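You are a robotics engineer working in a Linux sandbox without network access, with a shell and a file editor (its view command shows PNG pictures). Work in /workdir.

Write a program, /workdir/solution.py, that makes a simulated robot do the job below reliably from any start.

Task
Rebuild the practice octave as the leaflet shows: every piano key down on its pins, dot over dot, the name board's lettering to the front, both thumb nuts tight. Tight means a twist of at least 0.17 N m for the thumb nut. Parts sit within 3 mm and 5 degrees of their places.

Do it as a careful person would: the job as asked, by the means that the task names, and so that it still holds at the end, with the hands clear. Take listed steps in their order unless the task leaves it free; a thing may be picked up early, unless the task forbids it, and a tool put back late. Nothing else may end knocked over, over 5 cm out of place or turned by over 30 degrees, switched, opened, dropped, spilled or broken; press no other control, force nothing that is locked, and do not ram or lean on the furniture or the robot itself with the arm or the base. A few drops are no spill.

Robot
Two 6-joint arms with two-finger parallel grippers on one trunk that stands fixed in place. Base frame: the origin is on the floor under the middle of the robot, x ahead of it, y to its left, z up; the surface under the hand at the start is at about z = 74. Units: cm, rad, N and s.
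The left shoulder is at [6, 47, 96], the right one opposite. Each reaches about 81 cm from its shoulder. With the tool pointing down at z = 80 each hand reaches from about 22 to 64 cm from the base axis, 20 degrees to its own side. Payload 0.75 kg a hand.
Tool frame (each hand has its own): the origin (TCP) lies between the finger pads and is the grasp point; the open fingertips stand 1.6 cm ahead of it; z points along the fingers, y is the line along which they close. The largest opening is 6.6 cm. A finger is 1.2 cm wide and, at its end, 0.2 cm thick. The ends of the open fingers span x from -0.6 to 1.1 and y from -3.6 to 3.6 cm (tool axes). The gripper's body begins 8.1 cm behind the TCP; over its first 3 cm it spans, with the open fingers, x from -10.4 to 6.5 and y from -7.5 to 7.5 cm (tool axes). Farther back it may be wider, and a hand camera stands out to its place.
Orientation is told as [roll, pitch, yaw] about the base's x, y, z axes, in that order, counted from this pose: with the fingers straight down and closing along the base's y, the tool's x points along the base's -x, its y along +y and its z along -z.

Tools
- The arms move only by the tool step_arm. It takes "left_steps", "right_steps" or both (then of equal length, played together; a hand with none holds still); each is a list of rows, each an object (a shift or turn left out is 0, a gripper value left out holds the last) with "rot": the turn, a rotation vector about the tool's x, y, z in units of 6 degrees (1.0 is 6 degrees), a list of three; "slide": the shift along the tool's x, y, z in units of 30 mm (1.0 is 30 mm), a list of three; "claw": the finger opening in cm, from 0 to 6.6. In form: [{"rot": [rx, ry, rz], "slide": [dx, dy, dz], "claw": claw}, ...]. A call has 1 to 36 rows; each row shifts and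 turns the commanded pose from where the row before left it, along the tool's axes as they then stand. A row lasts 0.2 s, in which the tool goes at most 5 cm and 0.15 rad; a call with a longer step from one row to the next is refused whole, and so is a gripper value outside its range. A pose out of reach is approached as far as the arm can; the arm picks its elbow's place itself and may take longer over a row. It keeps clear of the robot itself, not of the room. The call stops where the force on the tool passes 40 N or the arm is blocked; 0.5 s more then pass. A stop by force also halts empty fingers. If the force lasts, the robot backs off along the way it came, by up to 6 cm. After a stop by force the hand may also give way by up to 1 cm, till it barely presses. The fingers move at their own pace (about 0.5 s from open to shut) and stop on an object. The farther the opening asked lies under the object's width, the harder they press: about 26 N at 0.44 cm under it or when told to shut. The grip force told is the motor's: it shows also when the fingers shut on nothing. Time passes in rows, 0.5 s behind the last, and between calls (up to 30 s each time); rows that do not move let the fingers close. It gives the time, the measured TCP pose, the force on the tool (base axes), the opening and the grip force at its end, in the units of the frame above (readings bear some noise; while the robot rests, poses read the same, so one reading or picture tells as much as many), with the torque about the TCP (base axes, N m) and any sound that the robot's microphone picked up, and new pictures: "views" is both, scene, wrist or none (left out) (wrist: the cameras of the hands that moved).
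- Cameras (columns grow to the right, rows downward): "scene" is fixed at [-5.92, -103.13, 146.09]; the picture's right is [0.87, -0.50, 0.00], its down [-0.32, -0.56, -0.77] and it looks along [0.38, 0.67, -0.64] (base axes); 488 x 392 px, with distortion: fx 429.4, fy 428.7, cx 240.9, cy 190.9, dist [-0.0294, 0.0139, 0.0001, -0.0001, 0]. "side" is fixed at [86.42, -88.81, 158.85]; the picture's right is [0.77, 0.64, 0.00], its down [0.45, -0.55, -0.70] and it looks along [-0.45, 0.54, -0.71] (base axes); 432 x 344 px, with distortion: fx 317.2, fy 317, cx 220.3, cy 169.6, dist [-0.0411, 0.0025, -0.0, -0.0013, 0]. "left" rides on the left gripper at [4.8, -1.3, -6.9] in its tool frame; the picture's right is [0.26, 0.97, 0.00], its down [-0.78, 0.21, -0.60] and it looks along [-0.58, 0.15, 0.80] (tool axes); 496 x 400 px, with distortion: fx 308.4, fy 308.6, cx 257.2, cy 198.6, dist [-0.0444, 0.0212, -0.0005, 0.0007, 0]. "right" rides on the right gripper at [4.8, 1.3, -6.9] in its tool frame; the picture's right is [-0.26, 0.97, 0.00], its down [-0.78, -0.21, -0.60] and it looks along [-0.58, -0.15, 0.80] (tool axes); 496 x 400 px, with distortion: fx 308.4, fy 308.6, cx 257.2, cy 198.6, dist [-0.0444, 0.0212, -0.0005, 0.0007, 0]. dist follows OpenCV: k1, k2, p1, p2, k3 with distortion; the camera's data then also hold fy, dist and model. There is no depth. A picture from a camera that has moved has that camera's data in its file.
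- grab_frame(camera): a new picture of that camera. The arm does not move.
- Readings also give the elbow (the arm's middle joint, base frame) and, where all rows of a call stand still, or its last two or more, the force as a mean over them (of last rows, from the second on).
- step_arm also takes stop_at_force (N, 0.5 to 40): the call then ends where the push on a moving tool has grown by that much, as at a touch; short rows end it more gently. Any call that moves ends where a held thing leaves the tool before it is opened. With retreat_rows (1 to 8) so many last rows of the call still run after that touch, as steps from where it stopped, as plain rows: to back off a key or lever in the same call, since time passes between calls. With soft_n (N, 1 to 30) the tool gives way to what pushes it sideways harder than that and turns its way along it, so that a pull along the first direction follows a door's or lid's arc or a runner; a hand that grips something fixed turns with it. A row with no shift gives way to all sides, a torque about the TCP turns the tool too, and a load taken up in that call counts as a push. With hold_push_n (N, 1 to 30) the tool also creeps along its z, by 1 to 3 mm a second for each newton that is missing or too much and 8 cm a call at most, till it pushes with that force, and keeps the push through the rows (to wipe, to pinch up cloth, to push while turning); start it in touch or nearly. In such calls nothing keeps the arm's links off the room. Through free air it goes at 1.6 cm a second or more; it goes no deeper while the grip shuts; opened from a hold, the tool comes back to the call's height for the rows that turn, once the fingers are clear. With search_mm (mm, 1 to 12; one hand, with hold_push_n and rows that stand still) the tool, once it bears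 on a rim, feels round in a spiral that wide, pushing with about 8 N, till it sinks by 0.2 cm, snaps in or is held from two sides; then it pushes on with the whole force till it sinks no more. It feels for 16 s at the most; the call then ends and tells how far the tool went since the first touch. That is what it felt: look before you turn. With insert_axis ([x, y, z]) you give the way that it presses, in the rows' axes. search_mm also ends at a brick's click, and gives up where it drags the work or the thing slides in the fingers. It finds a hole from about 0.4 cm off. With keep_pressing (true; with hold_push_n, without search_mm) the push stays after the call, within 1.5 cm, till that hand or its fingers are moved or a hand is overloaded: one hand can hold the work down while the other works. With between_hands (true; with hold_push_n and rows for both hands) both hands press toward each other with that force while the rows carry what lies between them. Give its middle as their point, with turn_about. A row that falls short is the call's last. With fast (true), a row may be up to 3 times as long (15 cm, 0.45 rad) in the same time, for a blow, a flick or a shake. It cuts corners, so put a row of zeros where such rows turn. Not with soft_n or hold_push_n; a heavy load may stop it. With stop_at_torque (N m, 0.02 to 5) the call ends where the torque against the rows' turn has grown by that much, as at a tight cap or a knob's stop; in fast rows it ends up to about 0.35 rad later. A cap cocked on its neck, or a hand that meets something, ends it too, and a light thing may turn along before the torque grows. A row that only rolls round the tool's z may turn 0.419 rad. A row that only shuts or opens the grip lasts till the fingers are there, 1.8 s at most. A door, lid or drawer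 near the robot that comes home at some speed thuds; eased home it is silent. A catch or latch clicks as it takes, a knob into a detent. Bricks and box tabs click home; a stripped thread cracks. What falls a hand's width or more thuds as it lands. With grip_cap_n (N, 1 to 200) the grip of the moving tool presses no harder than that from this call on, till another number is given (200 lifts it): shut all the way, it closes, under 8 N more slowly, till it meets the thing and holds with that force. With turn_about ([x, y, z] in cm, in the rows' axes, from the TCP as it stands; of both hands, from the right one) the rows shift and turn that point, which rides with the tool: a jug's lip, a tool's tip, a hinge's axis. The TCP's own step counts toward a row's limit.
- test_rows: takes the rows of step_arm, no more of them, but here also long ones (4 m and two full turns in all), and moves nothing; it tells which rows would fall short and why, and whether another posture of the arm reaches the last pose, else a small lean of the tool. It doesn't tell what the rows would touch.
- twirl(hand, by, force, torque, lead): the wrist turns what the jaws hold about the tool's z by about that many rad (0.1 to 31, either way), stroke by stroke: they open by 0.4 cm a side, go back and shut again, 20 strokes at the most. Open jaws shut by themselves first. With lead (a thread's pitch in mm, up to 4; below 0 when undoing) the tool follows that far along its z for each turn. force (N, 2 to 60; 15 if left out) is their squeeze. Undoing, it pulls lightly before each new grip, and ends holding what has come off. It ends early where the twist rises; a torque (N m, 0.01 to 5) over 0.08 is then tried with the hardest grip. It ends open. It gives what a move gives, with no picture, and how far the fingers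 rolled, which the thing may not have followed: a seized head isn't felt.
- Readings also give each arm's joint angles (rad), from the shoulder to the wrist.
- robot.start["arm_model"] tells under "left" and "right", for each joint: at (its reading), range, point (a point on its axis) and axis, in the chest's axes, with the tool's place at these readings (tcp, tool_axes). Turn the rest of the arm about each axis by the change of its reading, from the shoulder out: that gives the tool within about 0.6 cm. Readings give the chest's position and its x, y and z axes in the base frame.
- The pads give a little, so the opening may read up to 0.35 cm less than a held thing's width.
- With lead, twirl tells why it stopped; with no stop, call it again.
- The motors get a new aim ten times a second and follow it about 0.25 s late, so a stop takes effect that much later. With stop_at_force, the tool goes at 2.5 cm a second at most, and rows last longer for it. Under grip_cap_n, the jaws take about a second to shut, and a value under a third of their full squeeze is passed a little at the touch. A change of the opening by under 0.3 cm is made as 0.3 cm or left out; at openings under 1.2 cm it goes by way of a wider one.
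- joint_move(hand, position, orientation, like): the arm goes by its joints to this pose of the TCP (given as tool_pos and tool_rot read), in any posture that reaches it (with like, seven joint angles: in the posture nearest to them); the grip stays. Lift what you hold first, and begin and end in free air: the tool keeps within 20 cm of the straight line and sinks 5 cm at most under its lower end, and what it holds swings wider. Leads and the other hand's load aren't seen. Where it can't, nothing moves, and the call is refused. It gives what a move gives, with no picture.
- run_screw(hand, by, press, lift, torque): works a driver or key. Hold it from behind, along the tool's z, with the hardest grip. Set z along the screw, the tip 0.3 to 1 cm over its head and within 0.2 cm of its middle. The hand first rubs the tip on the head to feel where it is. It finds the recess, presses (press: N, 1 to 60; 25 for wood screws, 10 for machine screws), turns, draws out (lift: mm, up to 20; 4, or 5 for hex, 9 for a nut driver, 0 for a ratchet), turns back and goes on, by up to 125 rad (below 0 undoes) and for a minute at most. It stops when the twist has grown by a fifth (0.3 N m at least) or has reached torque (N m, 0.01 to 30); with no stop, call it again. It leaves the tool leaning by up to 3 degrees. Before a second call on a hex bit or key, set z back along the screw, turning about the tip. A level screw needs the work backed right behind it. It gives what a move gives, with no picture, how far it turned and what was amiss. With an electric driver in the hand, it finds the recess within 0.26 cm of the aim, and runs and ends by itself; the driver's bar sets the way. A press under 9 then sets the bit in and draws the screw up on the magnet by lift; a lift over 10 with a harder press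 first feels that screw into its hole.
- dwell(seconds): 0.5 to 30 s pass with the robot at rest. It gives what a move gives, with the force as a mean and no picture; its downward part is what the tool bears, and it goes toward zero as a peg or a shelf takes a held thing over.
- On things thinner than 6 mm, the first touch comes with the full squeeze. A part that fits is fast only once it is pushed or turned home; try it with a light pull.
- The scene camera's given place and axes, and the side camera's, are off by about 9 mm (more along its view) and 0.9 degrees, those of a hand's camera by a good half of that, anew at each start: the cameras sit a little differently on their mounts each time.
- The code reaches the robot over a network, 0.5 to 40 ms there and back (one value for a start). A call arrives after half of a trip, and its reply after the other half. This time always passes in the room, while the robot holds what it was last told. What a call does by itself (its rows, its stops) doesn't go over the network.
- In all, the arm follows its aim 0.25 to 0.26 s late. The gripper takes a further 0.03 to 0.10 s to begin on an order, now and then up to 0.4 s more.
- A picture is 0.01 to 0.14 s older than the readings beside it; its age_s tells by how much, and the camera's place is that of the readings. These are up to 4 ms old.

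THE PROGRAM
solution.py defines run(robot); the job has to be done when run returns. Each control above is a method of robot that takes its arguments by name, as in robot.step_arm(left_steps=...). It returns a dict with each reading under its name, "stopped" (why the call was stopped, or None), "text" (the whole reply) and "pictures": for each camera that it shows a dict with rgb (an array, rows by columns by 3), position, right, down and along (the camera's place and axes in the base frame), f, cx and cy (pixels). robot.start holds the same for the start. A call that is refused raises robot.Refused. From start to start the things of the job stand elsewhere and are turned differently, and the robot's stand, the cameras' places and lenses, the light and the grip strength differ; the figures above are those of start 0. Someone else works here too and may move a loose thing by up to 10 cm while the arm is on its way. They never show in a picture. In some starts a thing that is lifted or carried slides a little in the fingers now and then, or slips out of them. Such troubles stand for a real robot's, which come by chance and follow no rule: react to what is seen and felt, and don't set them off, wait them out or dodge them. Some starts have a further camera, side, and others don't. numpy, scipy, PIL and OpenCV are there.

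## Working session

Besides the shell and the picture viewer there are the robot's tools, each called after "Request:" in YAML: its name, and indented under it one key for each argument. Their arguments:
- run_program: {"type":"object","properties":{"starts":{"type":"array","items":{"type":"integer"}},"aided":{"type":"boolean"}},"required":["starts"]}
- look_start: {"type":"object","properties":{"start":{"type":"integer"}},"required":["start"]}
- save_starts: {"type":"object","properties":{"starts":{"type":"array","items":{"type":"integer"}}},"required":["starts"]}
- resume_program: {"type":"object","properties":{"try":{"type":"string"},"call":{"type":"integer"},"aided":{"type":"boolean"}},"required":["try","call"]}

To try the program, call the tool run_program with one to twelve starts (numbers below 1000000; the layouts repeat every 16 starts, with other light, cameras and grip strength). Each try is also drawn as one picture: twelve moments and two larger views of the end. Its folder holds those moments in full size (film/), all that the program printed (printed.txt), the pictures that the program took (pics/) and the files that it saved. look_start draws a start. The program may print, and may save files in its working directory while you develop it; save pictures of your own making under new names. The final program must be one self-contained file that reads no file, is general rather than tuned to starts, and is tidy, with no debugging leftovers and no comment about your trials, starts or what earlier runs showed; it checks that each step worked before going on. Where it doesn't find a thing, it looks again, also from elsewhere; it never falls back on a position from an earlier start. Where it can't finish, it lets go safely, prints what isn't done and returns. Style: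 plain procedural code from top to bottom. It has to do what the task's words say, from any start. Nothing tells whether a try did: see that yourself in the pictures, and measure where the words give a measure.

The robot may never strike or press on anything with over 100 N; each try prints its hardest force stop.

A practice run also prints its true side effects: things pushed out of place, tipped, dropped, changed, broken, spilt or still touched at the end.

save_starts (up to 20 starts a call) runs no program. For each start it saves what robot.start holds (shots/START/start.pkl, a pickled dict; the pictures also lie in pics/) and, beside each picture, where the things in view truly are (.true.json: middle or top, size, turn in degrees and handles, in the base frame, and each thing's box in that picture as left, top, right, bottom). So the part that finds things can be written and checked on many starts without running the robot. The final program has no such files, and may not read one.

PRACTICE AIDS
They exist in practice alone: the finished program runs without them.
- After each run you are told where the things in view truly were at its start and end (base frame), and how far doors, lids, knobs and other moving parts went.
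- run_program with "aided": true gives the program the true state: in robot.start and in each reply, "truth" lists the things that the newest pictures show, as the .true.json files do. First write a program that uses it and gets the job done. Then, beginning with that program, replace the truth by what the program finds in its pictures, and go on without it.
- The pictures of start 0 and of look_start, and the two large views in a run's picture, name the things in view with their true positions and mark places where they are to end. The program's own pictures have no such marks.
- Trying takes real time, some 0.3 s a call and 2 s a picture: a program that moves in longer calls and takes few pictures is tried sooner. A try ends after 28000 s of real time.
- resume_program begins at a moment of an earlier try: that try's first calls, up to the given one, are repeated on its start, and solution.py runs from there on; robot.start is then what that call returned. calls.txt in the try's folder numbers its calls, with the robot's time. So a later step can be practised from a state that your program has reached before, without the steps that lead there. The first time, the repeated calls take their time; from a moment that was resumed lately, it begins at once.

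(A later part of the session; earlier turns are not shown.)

```bash
cd /workdir && cat src/k_fit.py
```

```text
# ---------------------------------------------------------------- fitting the parts

LENGTHWISE = np.array([0.5, 0.03, 0.1, 0.004, 0.02, 0.006])
ON_PINS = np.array([0.1, 0.1, 0.5, 0.02, 0.04, 0.01])
ON_STUD = np.array([0.03, 0.03, 0.4, 0.01, 0.01, 1e-3])
PROBES = ((0, 0), (0, 0), (0.1, 0), (-0.1, 0), (0, 0.12), (0, -0.12), (0.2, 0), (-0.2, 0))
THREAD_PITCH, THREAD_START = 0.1, 0.63
STROKE, TIGHT = 2.3, 0.32  # rad each way; N m as read, the wrist's friction included


def sidestep(bench, part):
    """A shift that keeps the part off its neighbours till it is down by its pins."""
    y = part.place[1, 3]
    shifts = {"cheek": (-0.8, 0.05 * y, 0), "strip": (-0.8, 0, 0), "white": (0, -0.04 * y, 0), "wide": (0, -0.04 * y, 0)}
    return bench.frame.pose[:3, :3] @ shifts.get(part.kind, (0, 0, 0))


def call_helper(bench, arm, part):
    """Brings the free hand's camera to where it sees an end of the long part that the arm holds over its place."""
    helper = other_arm(bench, arm)
    point = apply(bench.frame.pose, part.place[:3, 3] + (0, helper.sign * 8, part.entry))
    a = viewpoint(bench, helper, point, -helper.sign * 0.5, distance=20, slant=0.7)
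    if a is None:
        return None
    travel(bench, helper, a, claw=6.6)
    return helper


def measure(bench, arm, hold, helper=None):
    """Measures the held part against the frame, and makes sure that neither has shifted much."""
    part = arm.held
    check_frame(bench, inspect(bench, arm)[bench.frame])
    if helper:
        before = part.pose
        matches = look(bench, helper, {part: LENGTHWISE})
        note("helper", matches[part].overall, matches[part].share, matches[part].count, matches[bench.frame].overall, matches[bench.frame].count, untwist(inverse(before) @ part.pose), bench.shot.slack)
    slip = untwist(part.grip @ hold.tool)
    if norm(slip[3:]) > 0.12 or norm(slip[:3]) > 2 or (hold.tool[2, 3] - inverse(part.grip)[2, 3]) < 0.3 - hold.depth:
        note("slip", slip)
        raise Setback(f"the {part.name} has slid in the hand")


def fit(bench, arm, hold, place):
    """Threads the part that the arm holds onto its pins or into its slots."""
    def over(height, aside=0):
        return shifted(bench.frame.pose @ place, Z * height + aside) @ inverse(part.grip)

    part = arm.held
    aside, allowed = sidestep(bench, part), {"strip": 0.6, "nut": 0.2}.get(part.kind, 0.45)
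    travel(bench, arm, drawn_in(arm, over(part.clear + 0.4, aside)))
    helper = call_helper(bench, arm, part) if part.kind in ("strip", "name", "rail") else None
    measure(bench, arm, hold, helper)
    if part.clear > part.entry + 1:
        arrive(bench, arm, drawn_in(arm, over(part.clear, aside)), 0.25)
        arrive(bench, arm, drawn_in(arm, over(part.entry + 0.1, aside), 0.1), 0.25, pace=0.5)
        measure(bench, arm, hold)
    for probe in PROBES:
        aside = np.r_[probe, 0]
        arrive(bench, arm, over(part.entry, aside), 0.12, pace=0.5)
        measure(bench, arm, hold, helper)
        if max(np.abs(gap(over(part.entry, aside) @ part.grip, part.pose)) * [1, 1, 0.4, 12, 12, 12]) > 0.1:
            arrive(bench, arm, over(part.entry, aside), 0.1)
        note("hover", gap(bench.frame.pose @ place, part.pose), bearing(bench, arm))
        for height in (*[part.entry - 1] * (part.entry - 1 > part.drop), part.drop, part.drop - 0.2):
            above = gap(bench.frame.pose @ place, part.pose)[2] - part.drop
            if bearing(bench, arm) < TOUCH and above > allowed / 2:
                move(bench, arm, over(height, aside), pace=0.12, free=False)
                note("down", gap(bench.frame.pose @ place, part.pose), bench.reply[arm.side + "_contact_force"])
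        measure(bench, arm, hold, helper)
        error = gap(bench.frame.pose @ place, part.pose)
        note("threaded", error, bench.reply[arm.side + "_contact_force"])
        if error[2] < part.drop + allowed and norm(error[:2]) < 0.4 and norm(error[3:5]) < 0.04:
            return
        move(bench, arm, shifted(arm.pose, Z * (part.entry - error[2])), pace=0.3)
    raise Setback(f"the {part.name} does not go in")


def withdraw(bench, arm):
    move(bench, arm, drawn_in(arm, shifted(arm.pose, Z * 6)), pace=0.5)


def nut_grip(bench, arm, nut, height, angle):
    """The tool's pose on a nut that stands so far above its seat, with the wrist's last joint at this angle."""
    a = shifted(bench.frame.pose @ nut.place, Z * height) @ holds(nut)[0].tool
    return a @ twist(np.r_[0, 0, 0, Z * (angle - joints_for(arm, a)[0, 5])])


def stroke(bench, arm, nut, height):
    """Turns the nut in the hand as far as the wrist goes and lets it go; tells whether it came tight."""
    lead = THREAD_PITCH * STROKE / np.pi
    ended = move(bench, arm, nut_grip(bench, arm, nut, height - lead, STROKE), pace=1.25, free=False, stop_at_torque=0.12)
    note("turned", arm.joints[5], bench.reply[arm.side + "_contact_force"], bench.reply[arm.side + "_moment"])
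    twists = []
    while not ended and height < 0.22 and len(twists) < 14 and arm.joints[5] < 2.85 and sum(np.array(twists) >= TIGHT) < 2:
        play(bench, arm, rows_to(arm, [arm.aim @ twist(np.r_[0, 0, 0, Z * 0.04])]) + [{}])
        twists.append(bench.reply[arm.side + "_moment"][2])
    if twists: note("tight", twists, arm.opening)
    let_go(bench, arm, 1.4)
    return sum(value > TIGHT - 0.04 for value in twists) > 1


def nut_height(bench, arm, nut, height):
    """With the open fingers round the nut, looks how far it stands above its seat."""
    for angle in (-STROKE, 0, STROKE):
        arrive(bench, arm, nut_grip(bench, arm, nut, height, angle), 0.4, pace=1.25)
        nut.pose = shifted(bench.frame.pose @ nut.place, Z * height)
        matches = look(bench, arm, {nut: ON_STUD})
        error = gap(bench.frame.pose @ nut.place, nut.pose)
        note("nut", error, matches[nut].overall, matches[nut].share, matches[nut].count, matches[bench.frame].overall, bench.shot.slack)
        check_frame(bench, matches[bench.frame])
        if matches[nut].overall > 0.24 and norm(error[:2]) < 0.25:
            return error[2]
    lose(nut)
    raise Setback("the thumb nut is not on its stud")


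def tighten(bench, nut):
    """Runs a nut that is on its stud down stroke by stroke, and turns it tight."""
    arm, height = max(bench.arms, key=lambda arm: spare_reach(arm, nut_grip(bench, arm, nut, 0, 0))[0]), 0.5
    if norm(arm.pose[:3, 3] - nut.pose[:3, 3]) > 3:
        make_way(bench, arm)
        travel(bench, arm, drawn_in(arm, nut_grip(bench, arm, nut, 4, -STROKE)), claw=nut.width + 1.4)
        check_frame(bench, look(bench, arm, {})[bench.frame])
    for number in range(18):
        height = nut_height(bench, arm, nut, height)
        arrive(bench, arm, nut_grip(bench, arm, nut, height, -STROKE), 0.1, pace=1.25)
        set_fingers(bench, arm, 0)
        arm.held, nut.holder, nut.grip = nut, arm, inverse(arm.pose) @ nut.pose
        if number > 3 and height > THREAD_START + 0.1:
            nut.base = None
            raise Setback("the thumb nut does not take its thread")
        if stroke(bench, arm, nut, height - 0.1 * (height > THREAD_START - 0.05)):
            return withdraw(bench, arm)
    raise Setback("the thumb nut does not get tight")


def standing(bench, part):
    """Looks at a part's place from aslant; gives how far the part's two ends stand above it, or None where it is not there."""
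    frame = bench.frame
    point = apply(frame.pose, part.place[:3, 3] + Z * 1.5 - X * 7 * (part.kind in KEYS))
    arm = min(bench.arms, key=lambda arm: norm(point - arm.shoulder) + 0.4 * norm(point - arm.pose[:3, 3]))
    for yaw, slant in ((0.0, 0.7), (-0.5, 0.5), (0.5, 0.3)):
        part.pose, part.base = frame.pose @ part.place, frame
        shots = view(bench, arm, point, yaw, distance=19, slant=slant)
        if not shots:
            continue
        check_frame(bench, refine(shots, bench.things, {frame: lying(frame.pose, 0.3, 0.02)}, MEDIUM)[frame])
        match = refine(shots, bench.things, {part: ON_PINS}, MEDIUM)[part]
        ends = apply(inverse(frame.pose @ part.place) @ part.pose, [X * part.form.low[0], X * part.form.high[0]])
        note("checked", match.overall, match.share, match.count, gap(frame.pose @ part.place, part.pose), ends[:, 2], untwist(frame.pose), shots[0].slack)
        if match.overall > 0.24 and np.abs(ends[:, 1]).max() < 0.4:
            if part.kind == "name" and lettered_side(shots, bench.things, part) == -1:
                part.pose, part.base = part.pose @ flat_pose(0, 0, 0, np.pi), None
                raise Setback("the name board's lettering faces the back")
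            return ends[:, 2]
    return None


def press_home(bench, part, ends):
    """Rubs a part that hangs on its pins down with the shut fingers, toward the end that stands higher."""
    along, corners = 0.45 * part.form.high[0] * np.sign(ends[1] - ends[0]), part.form.corners
    top = corners[(corners[..., 0].min(1) < along) & (corners[..., 0].max(1) > along)][..., 2].max()
    point = apply(part.pose, (along, part.tail, top))
    for pitch, arm in itertools.product((0, -0.2, -0.4, -0.6), bench.arms):
        touch = hand_pose(point, heading(arm, point), pitch) @ pose((-0.3, 0, -TIP))
        if spare_reach(arm, [touch, shifted(touch, Z * 3)]).min() > 0.5:
            break
    make_way(bench, arm)
    travel(bench, arm, shifted(touch, Z * 3), claw=6.6)
    check_frame(bench, look(bench, arm, {})[bench.frame])
    arrive(bench, arm, shifted(touch, Z * 1.5), 0.15, claw=0.0)
    rub = [shifted(touch, 0.3 * way - Z * 0.7) for way in (0 * X, Y, -Y, X, -X, 0 * X)]
    move(bench, arm, *rub, pace=0.1, free=False)
    note("pressed", gap(touch, arm.pose), bench.reply[arm.side + "_contact_force"])
    withdraw(bench, arm)


def secure(bench, part):
    """Makes sure that a part that was put on the frame is all the way down, and a nut tight."""
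    if part.kind == "nut":
        tighten(bench, part)
    for tries_left in (2, 1, 0):
        ends = standing(bench, part)
        if ends is None:
            lose(part)
            raise Setback(f"the {part.name} is not in its place")
        if ends.max() < 0.28:
            part.pose, part.done = bench.frame.pose @ part.place, True
            return
        if tries_left and part.kind != "nut":
            press_home(bench, part, ends)
    part.base = part.base if part.kind == "nut" else None
    raise Setback(f"the {part.name} is not all the way down")


def bring(bench, part):
    """Takes a loose part one stage on: within reach, to a relay or into its place."""
    plan = make_plan(bench, part)
    if plan is None:
        return draw_near(bench, part)
    note("==", part.name, plan.arm.side, plan.cost, plan.hold.pitch, plan.hold.roll, plan.relay is not None)
    take(bench, plan.arm, part, plan.hold)
    if plan.relay is not None:
        return set_down(bench, plan.arm, plan.relay)
    fit(bench, plan.arm, plan.hold, plan.place)
    part.base = bench.frame
    if part.kind == "nut":
        stroke(bench, plan.arm, part, part.drop - 0.1)
    else:
        let_go(bench, plan.arm, 0.4)
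        withdraw(bench, plan.arm)


# ---------------------------------------------------------------- the job

def advance(bench, part):
    """Does what is next to be done with a part; tells whether it is finished."""
    if part.pose is None:
        seek(bench, part)
    if part.base is None:
        bring(bench, part)
    if part.base:
        secure(bench, part)
    return part.done


def bring_frame_near(bench):
    """Shifts the frame a little if some of its places lie badly for the hands; tells whether it stands well."""
    shift = frame_shift(bench)
    if shift.any():
        clear_way(bench, shift)
        shift_frame(bench, shift)
    return not shift.any()


def free_hands(bench):
    """Lifts the hands off the work, finds the frame again if it is in doubt and lays down what is held."""
    for arm in bench.arms:
        if arm.held and arm.held.base:
            let_go(bench, arm, 1.4)
        if arm.pose[2, 3] < 88:
            withdraw(bench, arm)
    if bench.doubt is not None:
        seek_frame(bench)
    for arm in bench.arms:
        if arm.held:
            put_aside(bench, arm)
    bench.upset = False


def persist(bench, tries, step, *arguments):
    """Repeats a step till it tells that it is finished, and frees the hands after each setback."""
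    for _ in range(tries):
        checkpoint(bench)
        try:
            if bench.upset:
                free_hands(bench)
            if step(bench, *arguments):
                return True
        except Setback as setback:
            note("SETBACK", setback)
            print(f"Setback: {setback}.")
            bench.upset = True
    return False
```

```bash
cd /workdir && cat mock.py; cat ed.py; cat nt.sh; cat st.py; nproc; free -g
```

```text
# mock.py LAYOUT SEED "events" [file] : my own rough stand-in for the robot (kinematic; only falls are simulated), to catch slips in the code. Output in runs/900_start<SEED>
# events: dict(fitted=N parts already on the frame, drop={grasp no: calls later}, slide={grasp no: (calls later, along, pitch)}, put={part no: pose}, fall={part no: pose})
import sys, os, runpy, mujoco
from dev import *
from lg import calls
layout, seed = int(sys.argv[1]), int(sys.argv[2]); EV = eval(sys.argv[3]) if len(sys.argv) > 3 else {}
rng = np.random.default_rng(seed)
def render(bodies, pic, up):
    H, W = 400, 496; f = pic['f']
    u, v = (np.arange(W) - pic['cx']) / f, (np.arange(H) - pic['cy']) / pic['fy']
    depth = np.full((H, W), 999., np.float32); img = np.zeros((H, W, 3), np.float32) + (150, 160, 130)
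    for form, a in bodies:
        C = apply(a, form.corners); P = form.planes @ inverse(a)
        for c, p, paint in zip(C, P, form.paint):
            if c[:, 2].max() < 0.1: continue
            if c[:, 2].min() < 0.1: i0, i1, j0, j1 = 0, H, 0, W
            else:
                o = c[:, :2] / c[:, 2:]; j0, j1 = np.searchsorted(u, (o[:, 0].min(), o[:, 0].max())); i0, i1 = np.searchsorted(v, (o[:, 1].min(), o[:, 1].max()))
            if i0 >= i1 or j0 >= j1: continue
            p = np.unique(p, axis=0).astype(np.float32)
            s = p[:, 0, None, None] * u[None, None, j0:j1].astype(np.float32) + p[:, 1, None, None] * v[None, i0:i1, None].astype(np.float32) + p[:, 2, None, None]
            d = -p[:, 3, None, None] / np.where(np.abs(s) < 1e-9, 1e-9, s)
            e = np.where(s < 0, d, -np.inf); en = e.max(0)
            hit = (en > 0) & (en < np.where(s >= 0, d, np.inf).min(0)) & (en < depth[i0:i1, j0:j1])
            if not hit.any(): continue
            L = LOG_PAINTS[paint]; col = np.exp(L - (0.29 * (1 - np.clip(p[:, :3] @ up, 0, 1)) * (L.mean() - 3.3))[:, None]) - 15
            depth[i0:i1, j0:j1][hit] = en[hit]; img[i0:i1, j0:j1][hit] = col[e[:, hit].argmax(0)]
    return np.clip(cv2.GaussianBlur(img, (0, 0), 0.8) + rng.normal(0, 2, img.shape), 0, 255).astype(np.uint8)
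def fall(part, others, velocity=np.zeros(6)):
    assets, k = [], [0]
    def geoms(t, a):
        out = ''
        for s in t.solids:
            if np.ptp(s.points[:, 2]) < 0.1: continue
            pts = s.points.copy()
            if t.kind != 'fixed': pts[:, 2] = np.where(np.abs(pts[:, 2] - SHADE) < 1e-6, 0, pts[:, 2])
            k[0] += 1; assets.append(f'<mesh name="m{k[0]}" vertex="{" ".join(map(str, (apply(a, pts) / 100).ravel()))}"/>'); out += f'<geom type="mesh" mesh="m{k[0]}" density="600" friction=".5 .003 .0001"/>'
        return out
    world = ''.join(geoms(t, t.pose) for t in others if norm(t.pose[:2, 3] - part.pose[:2, 3]) < 50 or t.kind == 'fixed')
    q = Rotation.from_matrix(part.pose[:3, :3]).as_quat()[[3, 0, 1, 2]]
    body = f'<body pos="{" ".join(map(str, part.pose[:3, 3] / 100))}" quat="{" ".join(map(str, q))}"><freejoint/>{geoms(part, np.eye(4))}</body>'
    m = mujoco.MjModel.from_xml_string(f'<mujoco><option timestep=".0005"/><default><geom solref=".003 1"/></default><asset>{"".join(assets)}</asset><worldbody><geom type="plane" size="3 3 1" pos="0 0 .74" friction=".5 .003 .0001"/>{world}{body}</worldbody></mujoco>')
    d = mujoco.MjData(m); d.qvel[:] = velocity
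    mujoco.mj_step(m, d, 4000)
    part.pose = pose(d.qpos[:3] * 100, Rotation.from_quat(d.qpos[3:][[1, 2, 3, 0]]).as_matrix())
def inside(t, pts):
    own = apply(inverse(t.pose), pts); P = t.form.planes
    return (P[..., :3] @ own.T + P[..., 3:]).max(1).min(0)
class Mock:
    class Refused(Exception): pass
    def __init__(s):
        s.start = calls(18, 33)[0]; s.t = 0; s.n = 0; s.grasps = 0; s.due = None
        home, poses = pickle.load(open('/workdir/tmp/layouts.pkl', 'rb'))[layout]
        s.parts = make_parts(); s.frame = make_part('frame', 'fixed', frame_solids()); s.frame.pose = shifted(home, EV.get('shift', (0, 0, 0))); s.platform = make_platform()
        for n, (p, o) in enumerate(zip(s.parts, poses)):
            p.pose = o; p.h = None
            if p.kind == 'name': p.form = shape(p.solids + [box((x, x + .15), (.5, .515), (1.6, 2.3), 'brass') for x in np.arange(-4, 4, .45)])
            if n < EV.get('fitted', 0): p.pose, p.base = s.frame.pose @ p.place, s.frame
        s.things = [s.frame, s.platform, *s.parts]
        for n, a in EV.get('put', {}).items(): s.parts[n].pose = a
        s.scenery = [(shape([box((0, 90), (-95, 70), (70, 74), 'table'), box((80, 81), (-35, 5), (74, 104), 'white')]), np.eye(4))]
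        s.arms = {}
        for side in ('left', 'right'):
            a = make_arm(s.start, side); r = s.start[side + '_tool_rot']; a.read = hand_pose(s.start[side + '_tool_pos'], r[2], r[1], r[0]); a.q = joints_for(a, a.read)[0]
            a.aim = tool_poses(a, a.q - sag(a.q[None]))[0]; a.off = rng.normal(0, 1, 6) * OFFSET_SPREAD * .8; a.opening = 6.6; a.force = np.zeros(3); a.moment = np.zeros(3); a.pic = s.start['pictures'][side]
            a.told = inverse(a.read) @ campose(a.pic); a.mount = a.told @ twist(rng.normal(0, 1, 6) * np.repeat([.25, .006], 3)); a.pose = tool_poses(a, a.q[None] + a.off)[0]; s.arms[side] = a
        s.warned = set()
    def say(s, *a): print(f'   <mock {s.n}>', *a, flush=True)
    def truth(s): return [dict(name=p.name, pose=p.pose) for p in s.parts]
    def reply(s, stopped=None, shoot=()):
        r = {'stopped': stopped, 'text': stopped or 'time_s', 'time_s': s.t, 'pictures': {}, 'truth': s.truth()}
        for side, a in s.arms.items():
            read = tool_poses(a, a.q[None])[0]
            r.update({side + '_tool_pos': read[:3, 3].round(2), side + '_tool_rot': Rotation.from_matrix(read[:3, :3] @ DOWN).as_euler('xyz').round(3), side + '_grip_width': a.opening, side + '_contact_force': a.force, side + '_moment': a.moment})
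            if side in shoot:
                told, cam = read @ a.told, a.pose @ a.mount; pic = dict(a.pic, position=told[:3, 3], right=told[:3, 0], down=told[:3, 1], along=told[:3, 2], dist=np.zeros(5))
                bodies = [(t.form, t.pose) for t in s.things if in_view(t.form, inverse(cam) @ t.pose)] + s.scenery + [(shape(finger_solids(b.opening)), b.pose) for b in s.arms.values()]
                pic['rgb'] = render([(f, inverse(cam) @ b) for f, b in bodies], pic, cam[2, :3]); r['pictures'][side] = pic
        return r
    def seat(s, p):
        for q in s.parts:
            if q.kind == p.kind and (q.name == p.name):
                for yaw in (0, np.pi)[:1 + (p.kind in ('strip', 'rail', 'name'))]:
                    place = q.place @ flat_pose(0, 0, 0, yaw); e = gap(s.frame.pose @ place, p.pose)
                    if norm(e[:2]) < .3 and e[2] < p.entry - .4 and (p.kind == 'nut' and abs(p.pose[2, 2]) > .99 or norm(e[3:]) < .06): return place
    def release(s, a, velocity=np.zeros(6)):
        p, a.held = a.held, None
        if p is s.frame: return
        place = s.seat(p)
        if place is not None:
            p.base, p.at = s.frame, place; p.h = (THREAD_START if p.h is None else p.h) if p.kind == 'nut' else None
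            p.pose = s.frame.pose @ shifted(place, Z * (p.h or 0))
        else:
            before = p.pose; p.base = p.h = None; fall(p, [t for t in s.things if t is not p], velocity); e = gap(before, p.pose)
            if norm(e[:3]) > .5 or norm(e[3:]) > .1: s.say(p.name, 'fell', e, 'up', p.pose[2, :3])
    def claw(s, a, w):
        if a.held and w > a.opening + .1: s.release(a)
        if a.held: return
        if w < a.opening:
            ys = np.arange(-a.opening / 2, a.opening / 2, .02); pts = apply(a.pose, np.array([(x, y, z) for x, z in ((.3, 1.45), (0, 1.45), (.6, 1.45), (.3, 1.0)) for y in ys]))
            for t in [*s.parts, s.frame]:
                hit = (inside(t, pts) < 0).reshape(4, -1).any(0)
                if hit.any() and np.ptp(ys[hit]) > w:
                    grip = inverse(a.pose) @ t.pose
                    if t is not s.frame and not (t.kind == 'nut' and t.base):
                        normal = max((sg * grip[:3, k] for k in range(3) for sg in (1, -1)), key=lambda n: n[1])
                        if t.kind == 'nut' and abs(grip[1, 2]) < .7: normal = Y - grip[:3, 2] * grip[1, 2]; normal /= norm(normal)
                        grip = pose(Z * 1.3, turn(np.cross(normal, Y))) @ pose(-Z * 1.3 - Y * ys[hit].mean()) @ grip; t.pose = a.pose @ grip
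                        hit = (inside(t, pts) < 0).reshape(4, -1).any(0)
                    a.held, a.grip, a.opening = t, grip, np.ptp(ys[hit]) - .07; s.grasps += t is not s.frame
                    if s.grasps in EV.get('drop', {}): s.due = (s.n + EV['drop'][s.grasps], a, None)
                    if s.grasps in EV.get('slide', {}): s.due = (s.n + EV['slide'][s.grasps][0], a, EV['slide'][s.grasps][1:])
                    return
        a.opening = w
    def step_arm(s, left_steps=(), right_steps=(), views=None, stop_at_torque=None):
        s.n += 1; s.t += .7; side = 'left' if left_steps else 'right'; a = s.arms[side]; rows = left_steps or right_steps; stopped = None
        assert 0 < len(rows) <= 36
        for k, row in enumerate(rows):
            slide, rot = np.array(row.get('slide', (0, 0, 0))) * 3., np.array(row.get('rot', (0, 0, 0))) * np.radians(6)
            if norm(slide) > 5 or norm(rot) > .15 or not 0 <= row.get('claw', 1) <= 6.6: raise s.Refused('row too long')
            s.t += .2; a.aim = a.aim @ twist(np.r_[slide, rot]); q = joints_for(a, a.aim)[0]; q += sag(q[None])[0]
            if (q < JOINT_LOW - .1).any() or (q > JOINT_HIGH + .14).any(): s.say('joint limit', side, q)
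            band = FRICTION + .63 * np.abs(sag(q[None])[0]) * (np.arange(6) == 1); before = a.pose
            a.q = np.clip(a.q, q - band, q + band); a.pose = tool_poses(a, a.q[None] + a.off)[0]; p = a.held; a.moment = np.zeros(3)
            if p is s.frame:
                p.pose = shifted(p.pose, (a.pose - before)[:3, 3] * [1, 1, 0])
            elif p:
                p.pose = a.pose @ a.grip; place = s.seat(p) if p.kind == 'nut' else None
                if place is not None:
                    p.h = np.clip((THREAD_START if p.h is None else p.h) - untwist(inverse(before) @ a.pose)[5] * .1 / 2 / np.pi, 0, THREAD_START)
                    if p.h == 0:
                        a.moment = Z * .35
                        if stop_at_torque: stopped = 'torque'; a.aim = tool_poses(a, a.q[None])[0]; break
            if 'claw' in row: s.claw(a, row['claw'])
            if s.due and s.due[1] is a and a.held and s.n >= s.due[0] and k >= len(rows) // 2:
                if s.due[2] is None: s.say('DROP', a.held.name, a.held.pose[:3, 3]); s.release(a, np.r_[(a.pose - before)[:3, 3] / 20, rng.normal(0, EV.get('spin', 1), 3)]); a.opening = 0.
                else: s.say('SLIDE', a.held.name); a.grip = slid(a.grip, *s.due[2]); a.held.pose = a.pose @ a.grip
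                s.due = None
            pts = apply(a.pose, hand_points(a.opening)); load = a.held and a.held is not s.frame and apply(a.held.pose, part_points(a.held))
            for t in s.things:
                if t is not a.held and (s.n, t.name) not in s.warned and (t.kind == 'fixed' or norm(t.pose[:3, 3] - a.pose[:3, 3]) < 32):
                    d = inside(t, pts).min(); dl = inside(t, load).min() if a.held and a.held is not s.frame and s.seat(a.held) is None else 0
                    if d < -.05 and t.kind == 'rail' and not t.base and a.opening > 6: t.pose = shifted(t.pose, (a.pose - before)[:3, 3] * [1, 1, 0]); continue
                    if t.kind in KEYS and t.base and a.held and a.held.kind == 'strip' or t.kind in KEYS and t.base and s.parts[15].base and norm(a.pose[:3, 3] - s.parts[15].pose[:3, 3]) < 5: continue
                    if min(d, dl) < -.2: s.warned.add((s.n, t.name)); s.say('hit', t.name, round(d, 2), round(dl, 2))
            if pts[:, 2].min() < TABLE - .15: s.say('hit table', pts[:, 2].min())
        return s.reply(stopped, [side] if views else [])
robot = Mock()
for n, a in EV.get('fall', {}).items():
    p = robot.parts[n]; p.pose = a; p.base = None; fall(p, [t for t in robot.things if t is not p], np.r_[0, 0, 0, rng.normal(0, EV.get('spin', 1), 3)]); robot.say(p.name, 'lies at', p.pose[:3, 3], 'up', p.pose[2, :3])
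if __name__ == '__main__':
    out = f'/workdir/runs/900_start{seed}'; os.system(f'rm -rf {out}; mkdir -p {out}'); os.chdir(out); t = time.time()
    G = runpy.run_path(sys.argv[4] if len(sys.argv) > 4 else '/workdir/solution.py'); G = G['run'].__globals__
    if EV.get('fitted'):
        make = G['make_parts']; cal = G['calibrate']
        def calibrate(bench):
            on = [p for p in robot.parts if p.base]; things = robot.things; robot.things = [t for t in things if t not in on]
            shots = cal(bench); robot.things = things
            for p in bench.parts[:EV['fitted']]: p.base, p.done, p.pose = bench.frame, True, bench.frame.pose @ p.place
            return shots
        G['calibrate'] = calibrate
    G['run'](robot)
    print('mock: placed', sum(p.base is not None for p in robot.parts), 'nuts', [p.h for p in robot.parts[-2:]], 'calls', robot.n, 'real', round(time.time() - t))
def sub(path, old, new, count=1):
    s=open(path).read(); assert old in s, (path, old); open(path,'w').write(s.replace(old,new,count))
def between(path, a, b, new):
    s=open(path).read(); i=s.index(a); j=s.index(b,i) if b else len(s); open(path,'w').write(s[:i]+new+s[j:])
# nt.sh RUN START from to [grep pattern]
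awk -v a=$3 -v b=$4 '{n=substr($1,2)+0; if (n>=a && n<=b) print}' runs/$(printf %03d $1)_start$2/notes.txt | grep -v "! stops so far[^(]*$" | grep -E "${5:-.}" | sed 's/array(//g; s/  */ /g; s/\[ /[/g; s/ \]/]/g; s/ t=[0-9]*//' | cut -c1-${W:-170}
# bench from a checkpoint: load_state(run,start,n)
from dev import *
import dev, lg
def load_state(run,start,n):
    state=pickle.load(open(f'{lg.rundir(run,start)}/state_{n}.pkl','rb')); s,L=lg.calls(run,start)
    bench=Record(robot=None,arms=[Record(**a,held=None) for a in state['arms']],parts=make_parts(),frame=make_part("frame","fixed",frame_solids()),platform=make_platform(),backdrop=state['backdrop'].astype(float),doubt=None,least_match=.15,upset=False,home=state['home'])
    bench.things=[bench.frame,bench.platform,*bench.parts]
    for t,d in zip(bench.things,state['things']):
        d.pop('place'); t.base=bench.frame if d.pop('fitted') else None; vars(t).update(d)
    for a,k in zip(bench.arms,state['held']):
        if k is not None: a.held=bench.things[k]; a.held.holder=a
    read_arms(bench,[e for e in L if e['n']==n][0]['r']); return bench
2
               total        used        free      shared  buff/cache   available
Mem:               3           0           3           0           0           3
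Swap:              0           0           0
```

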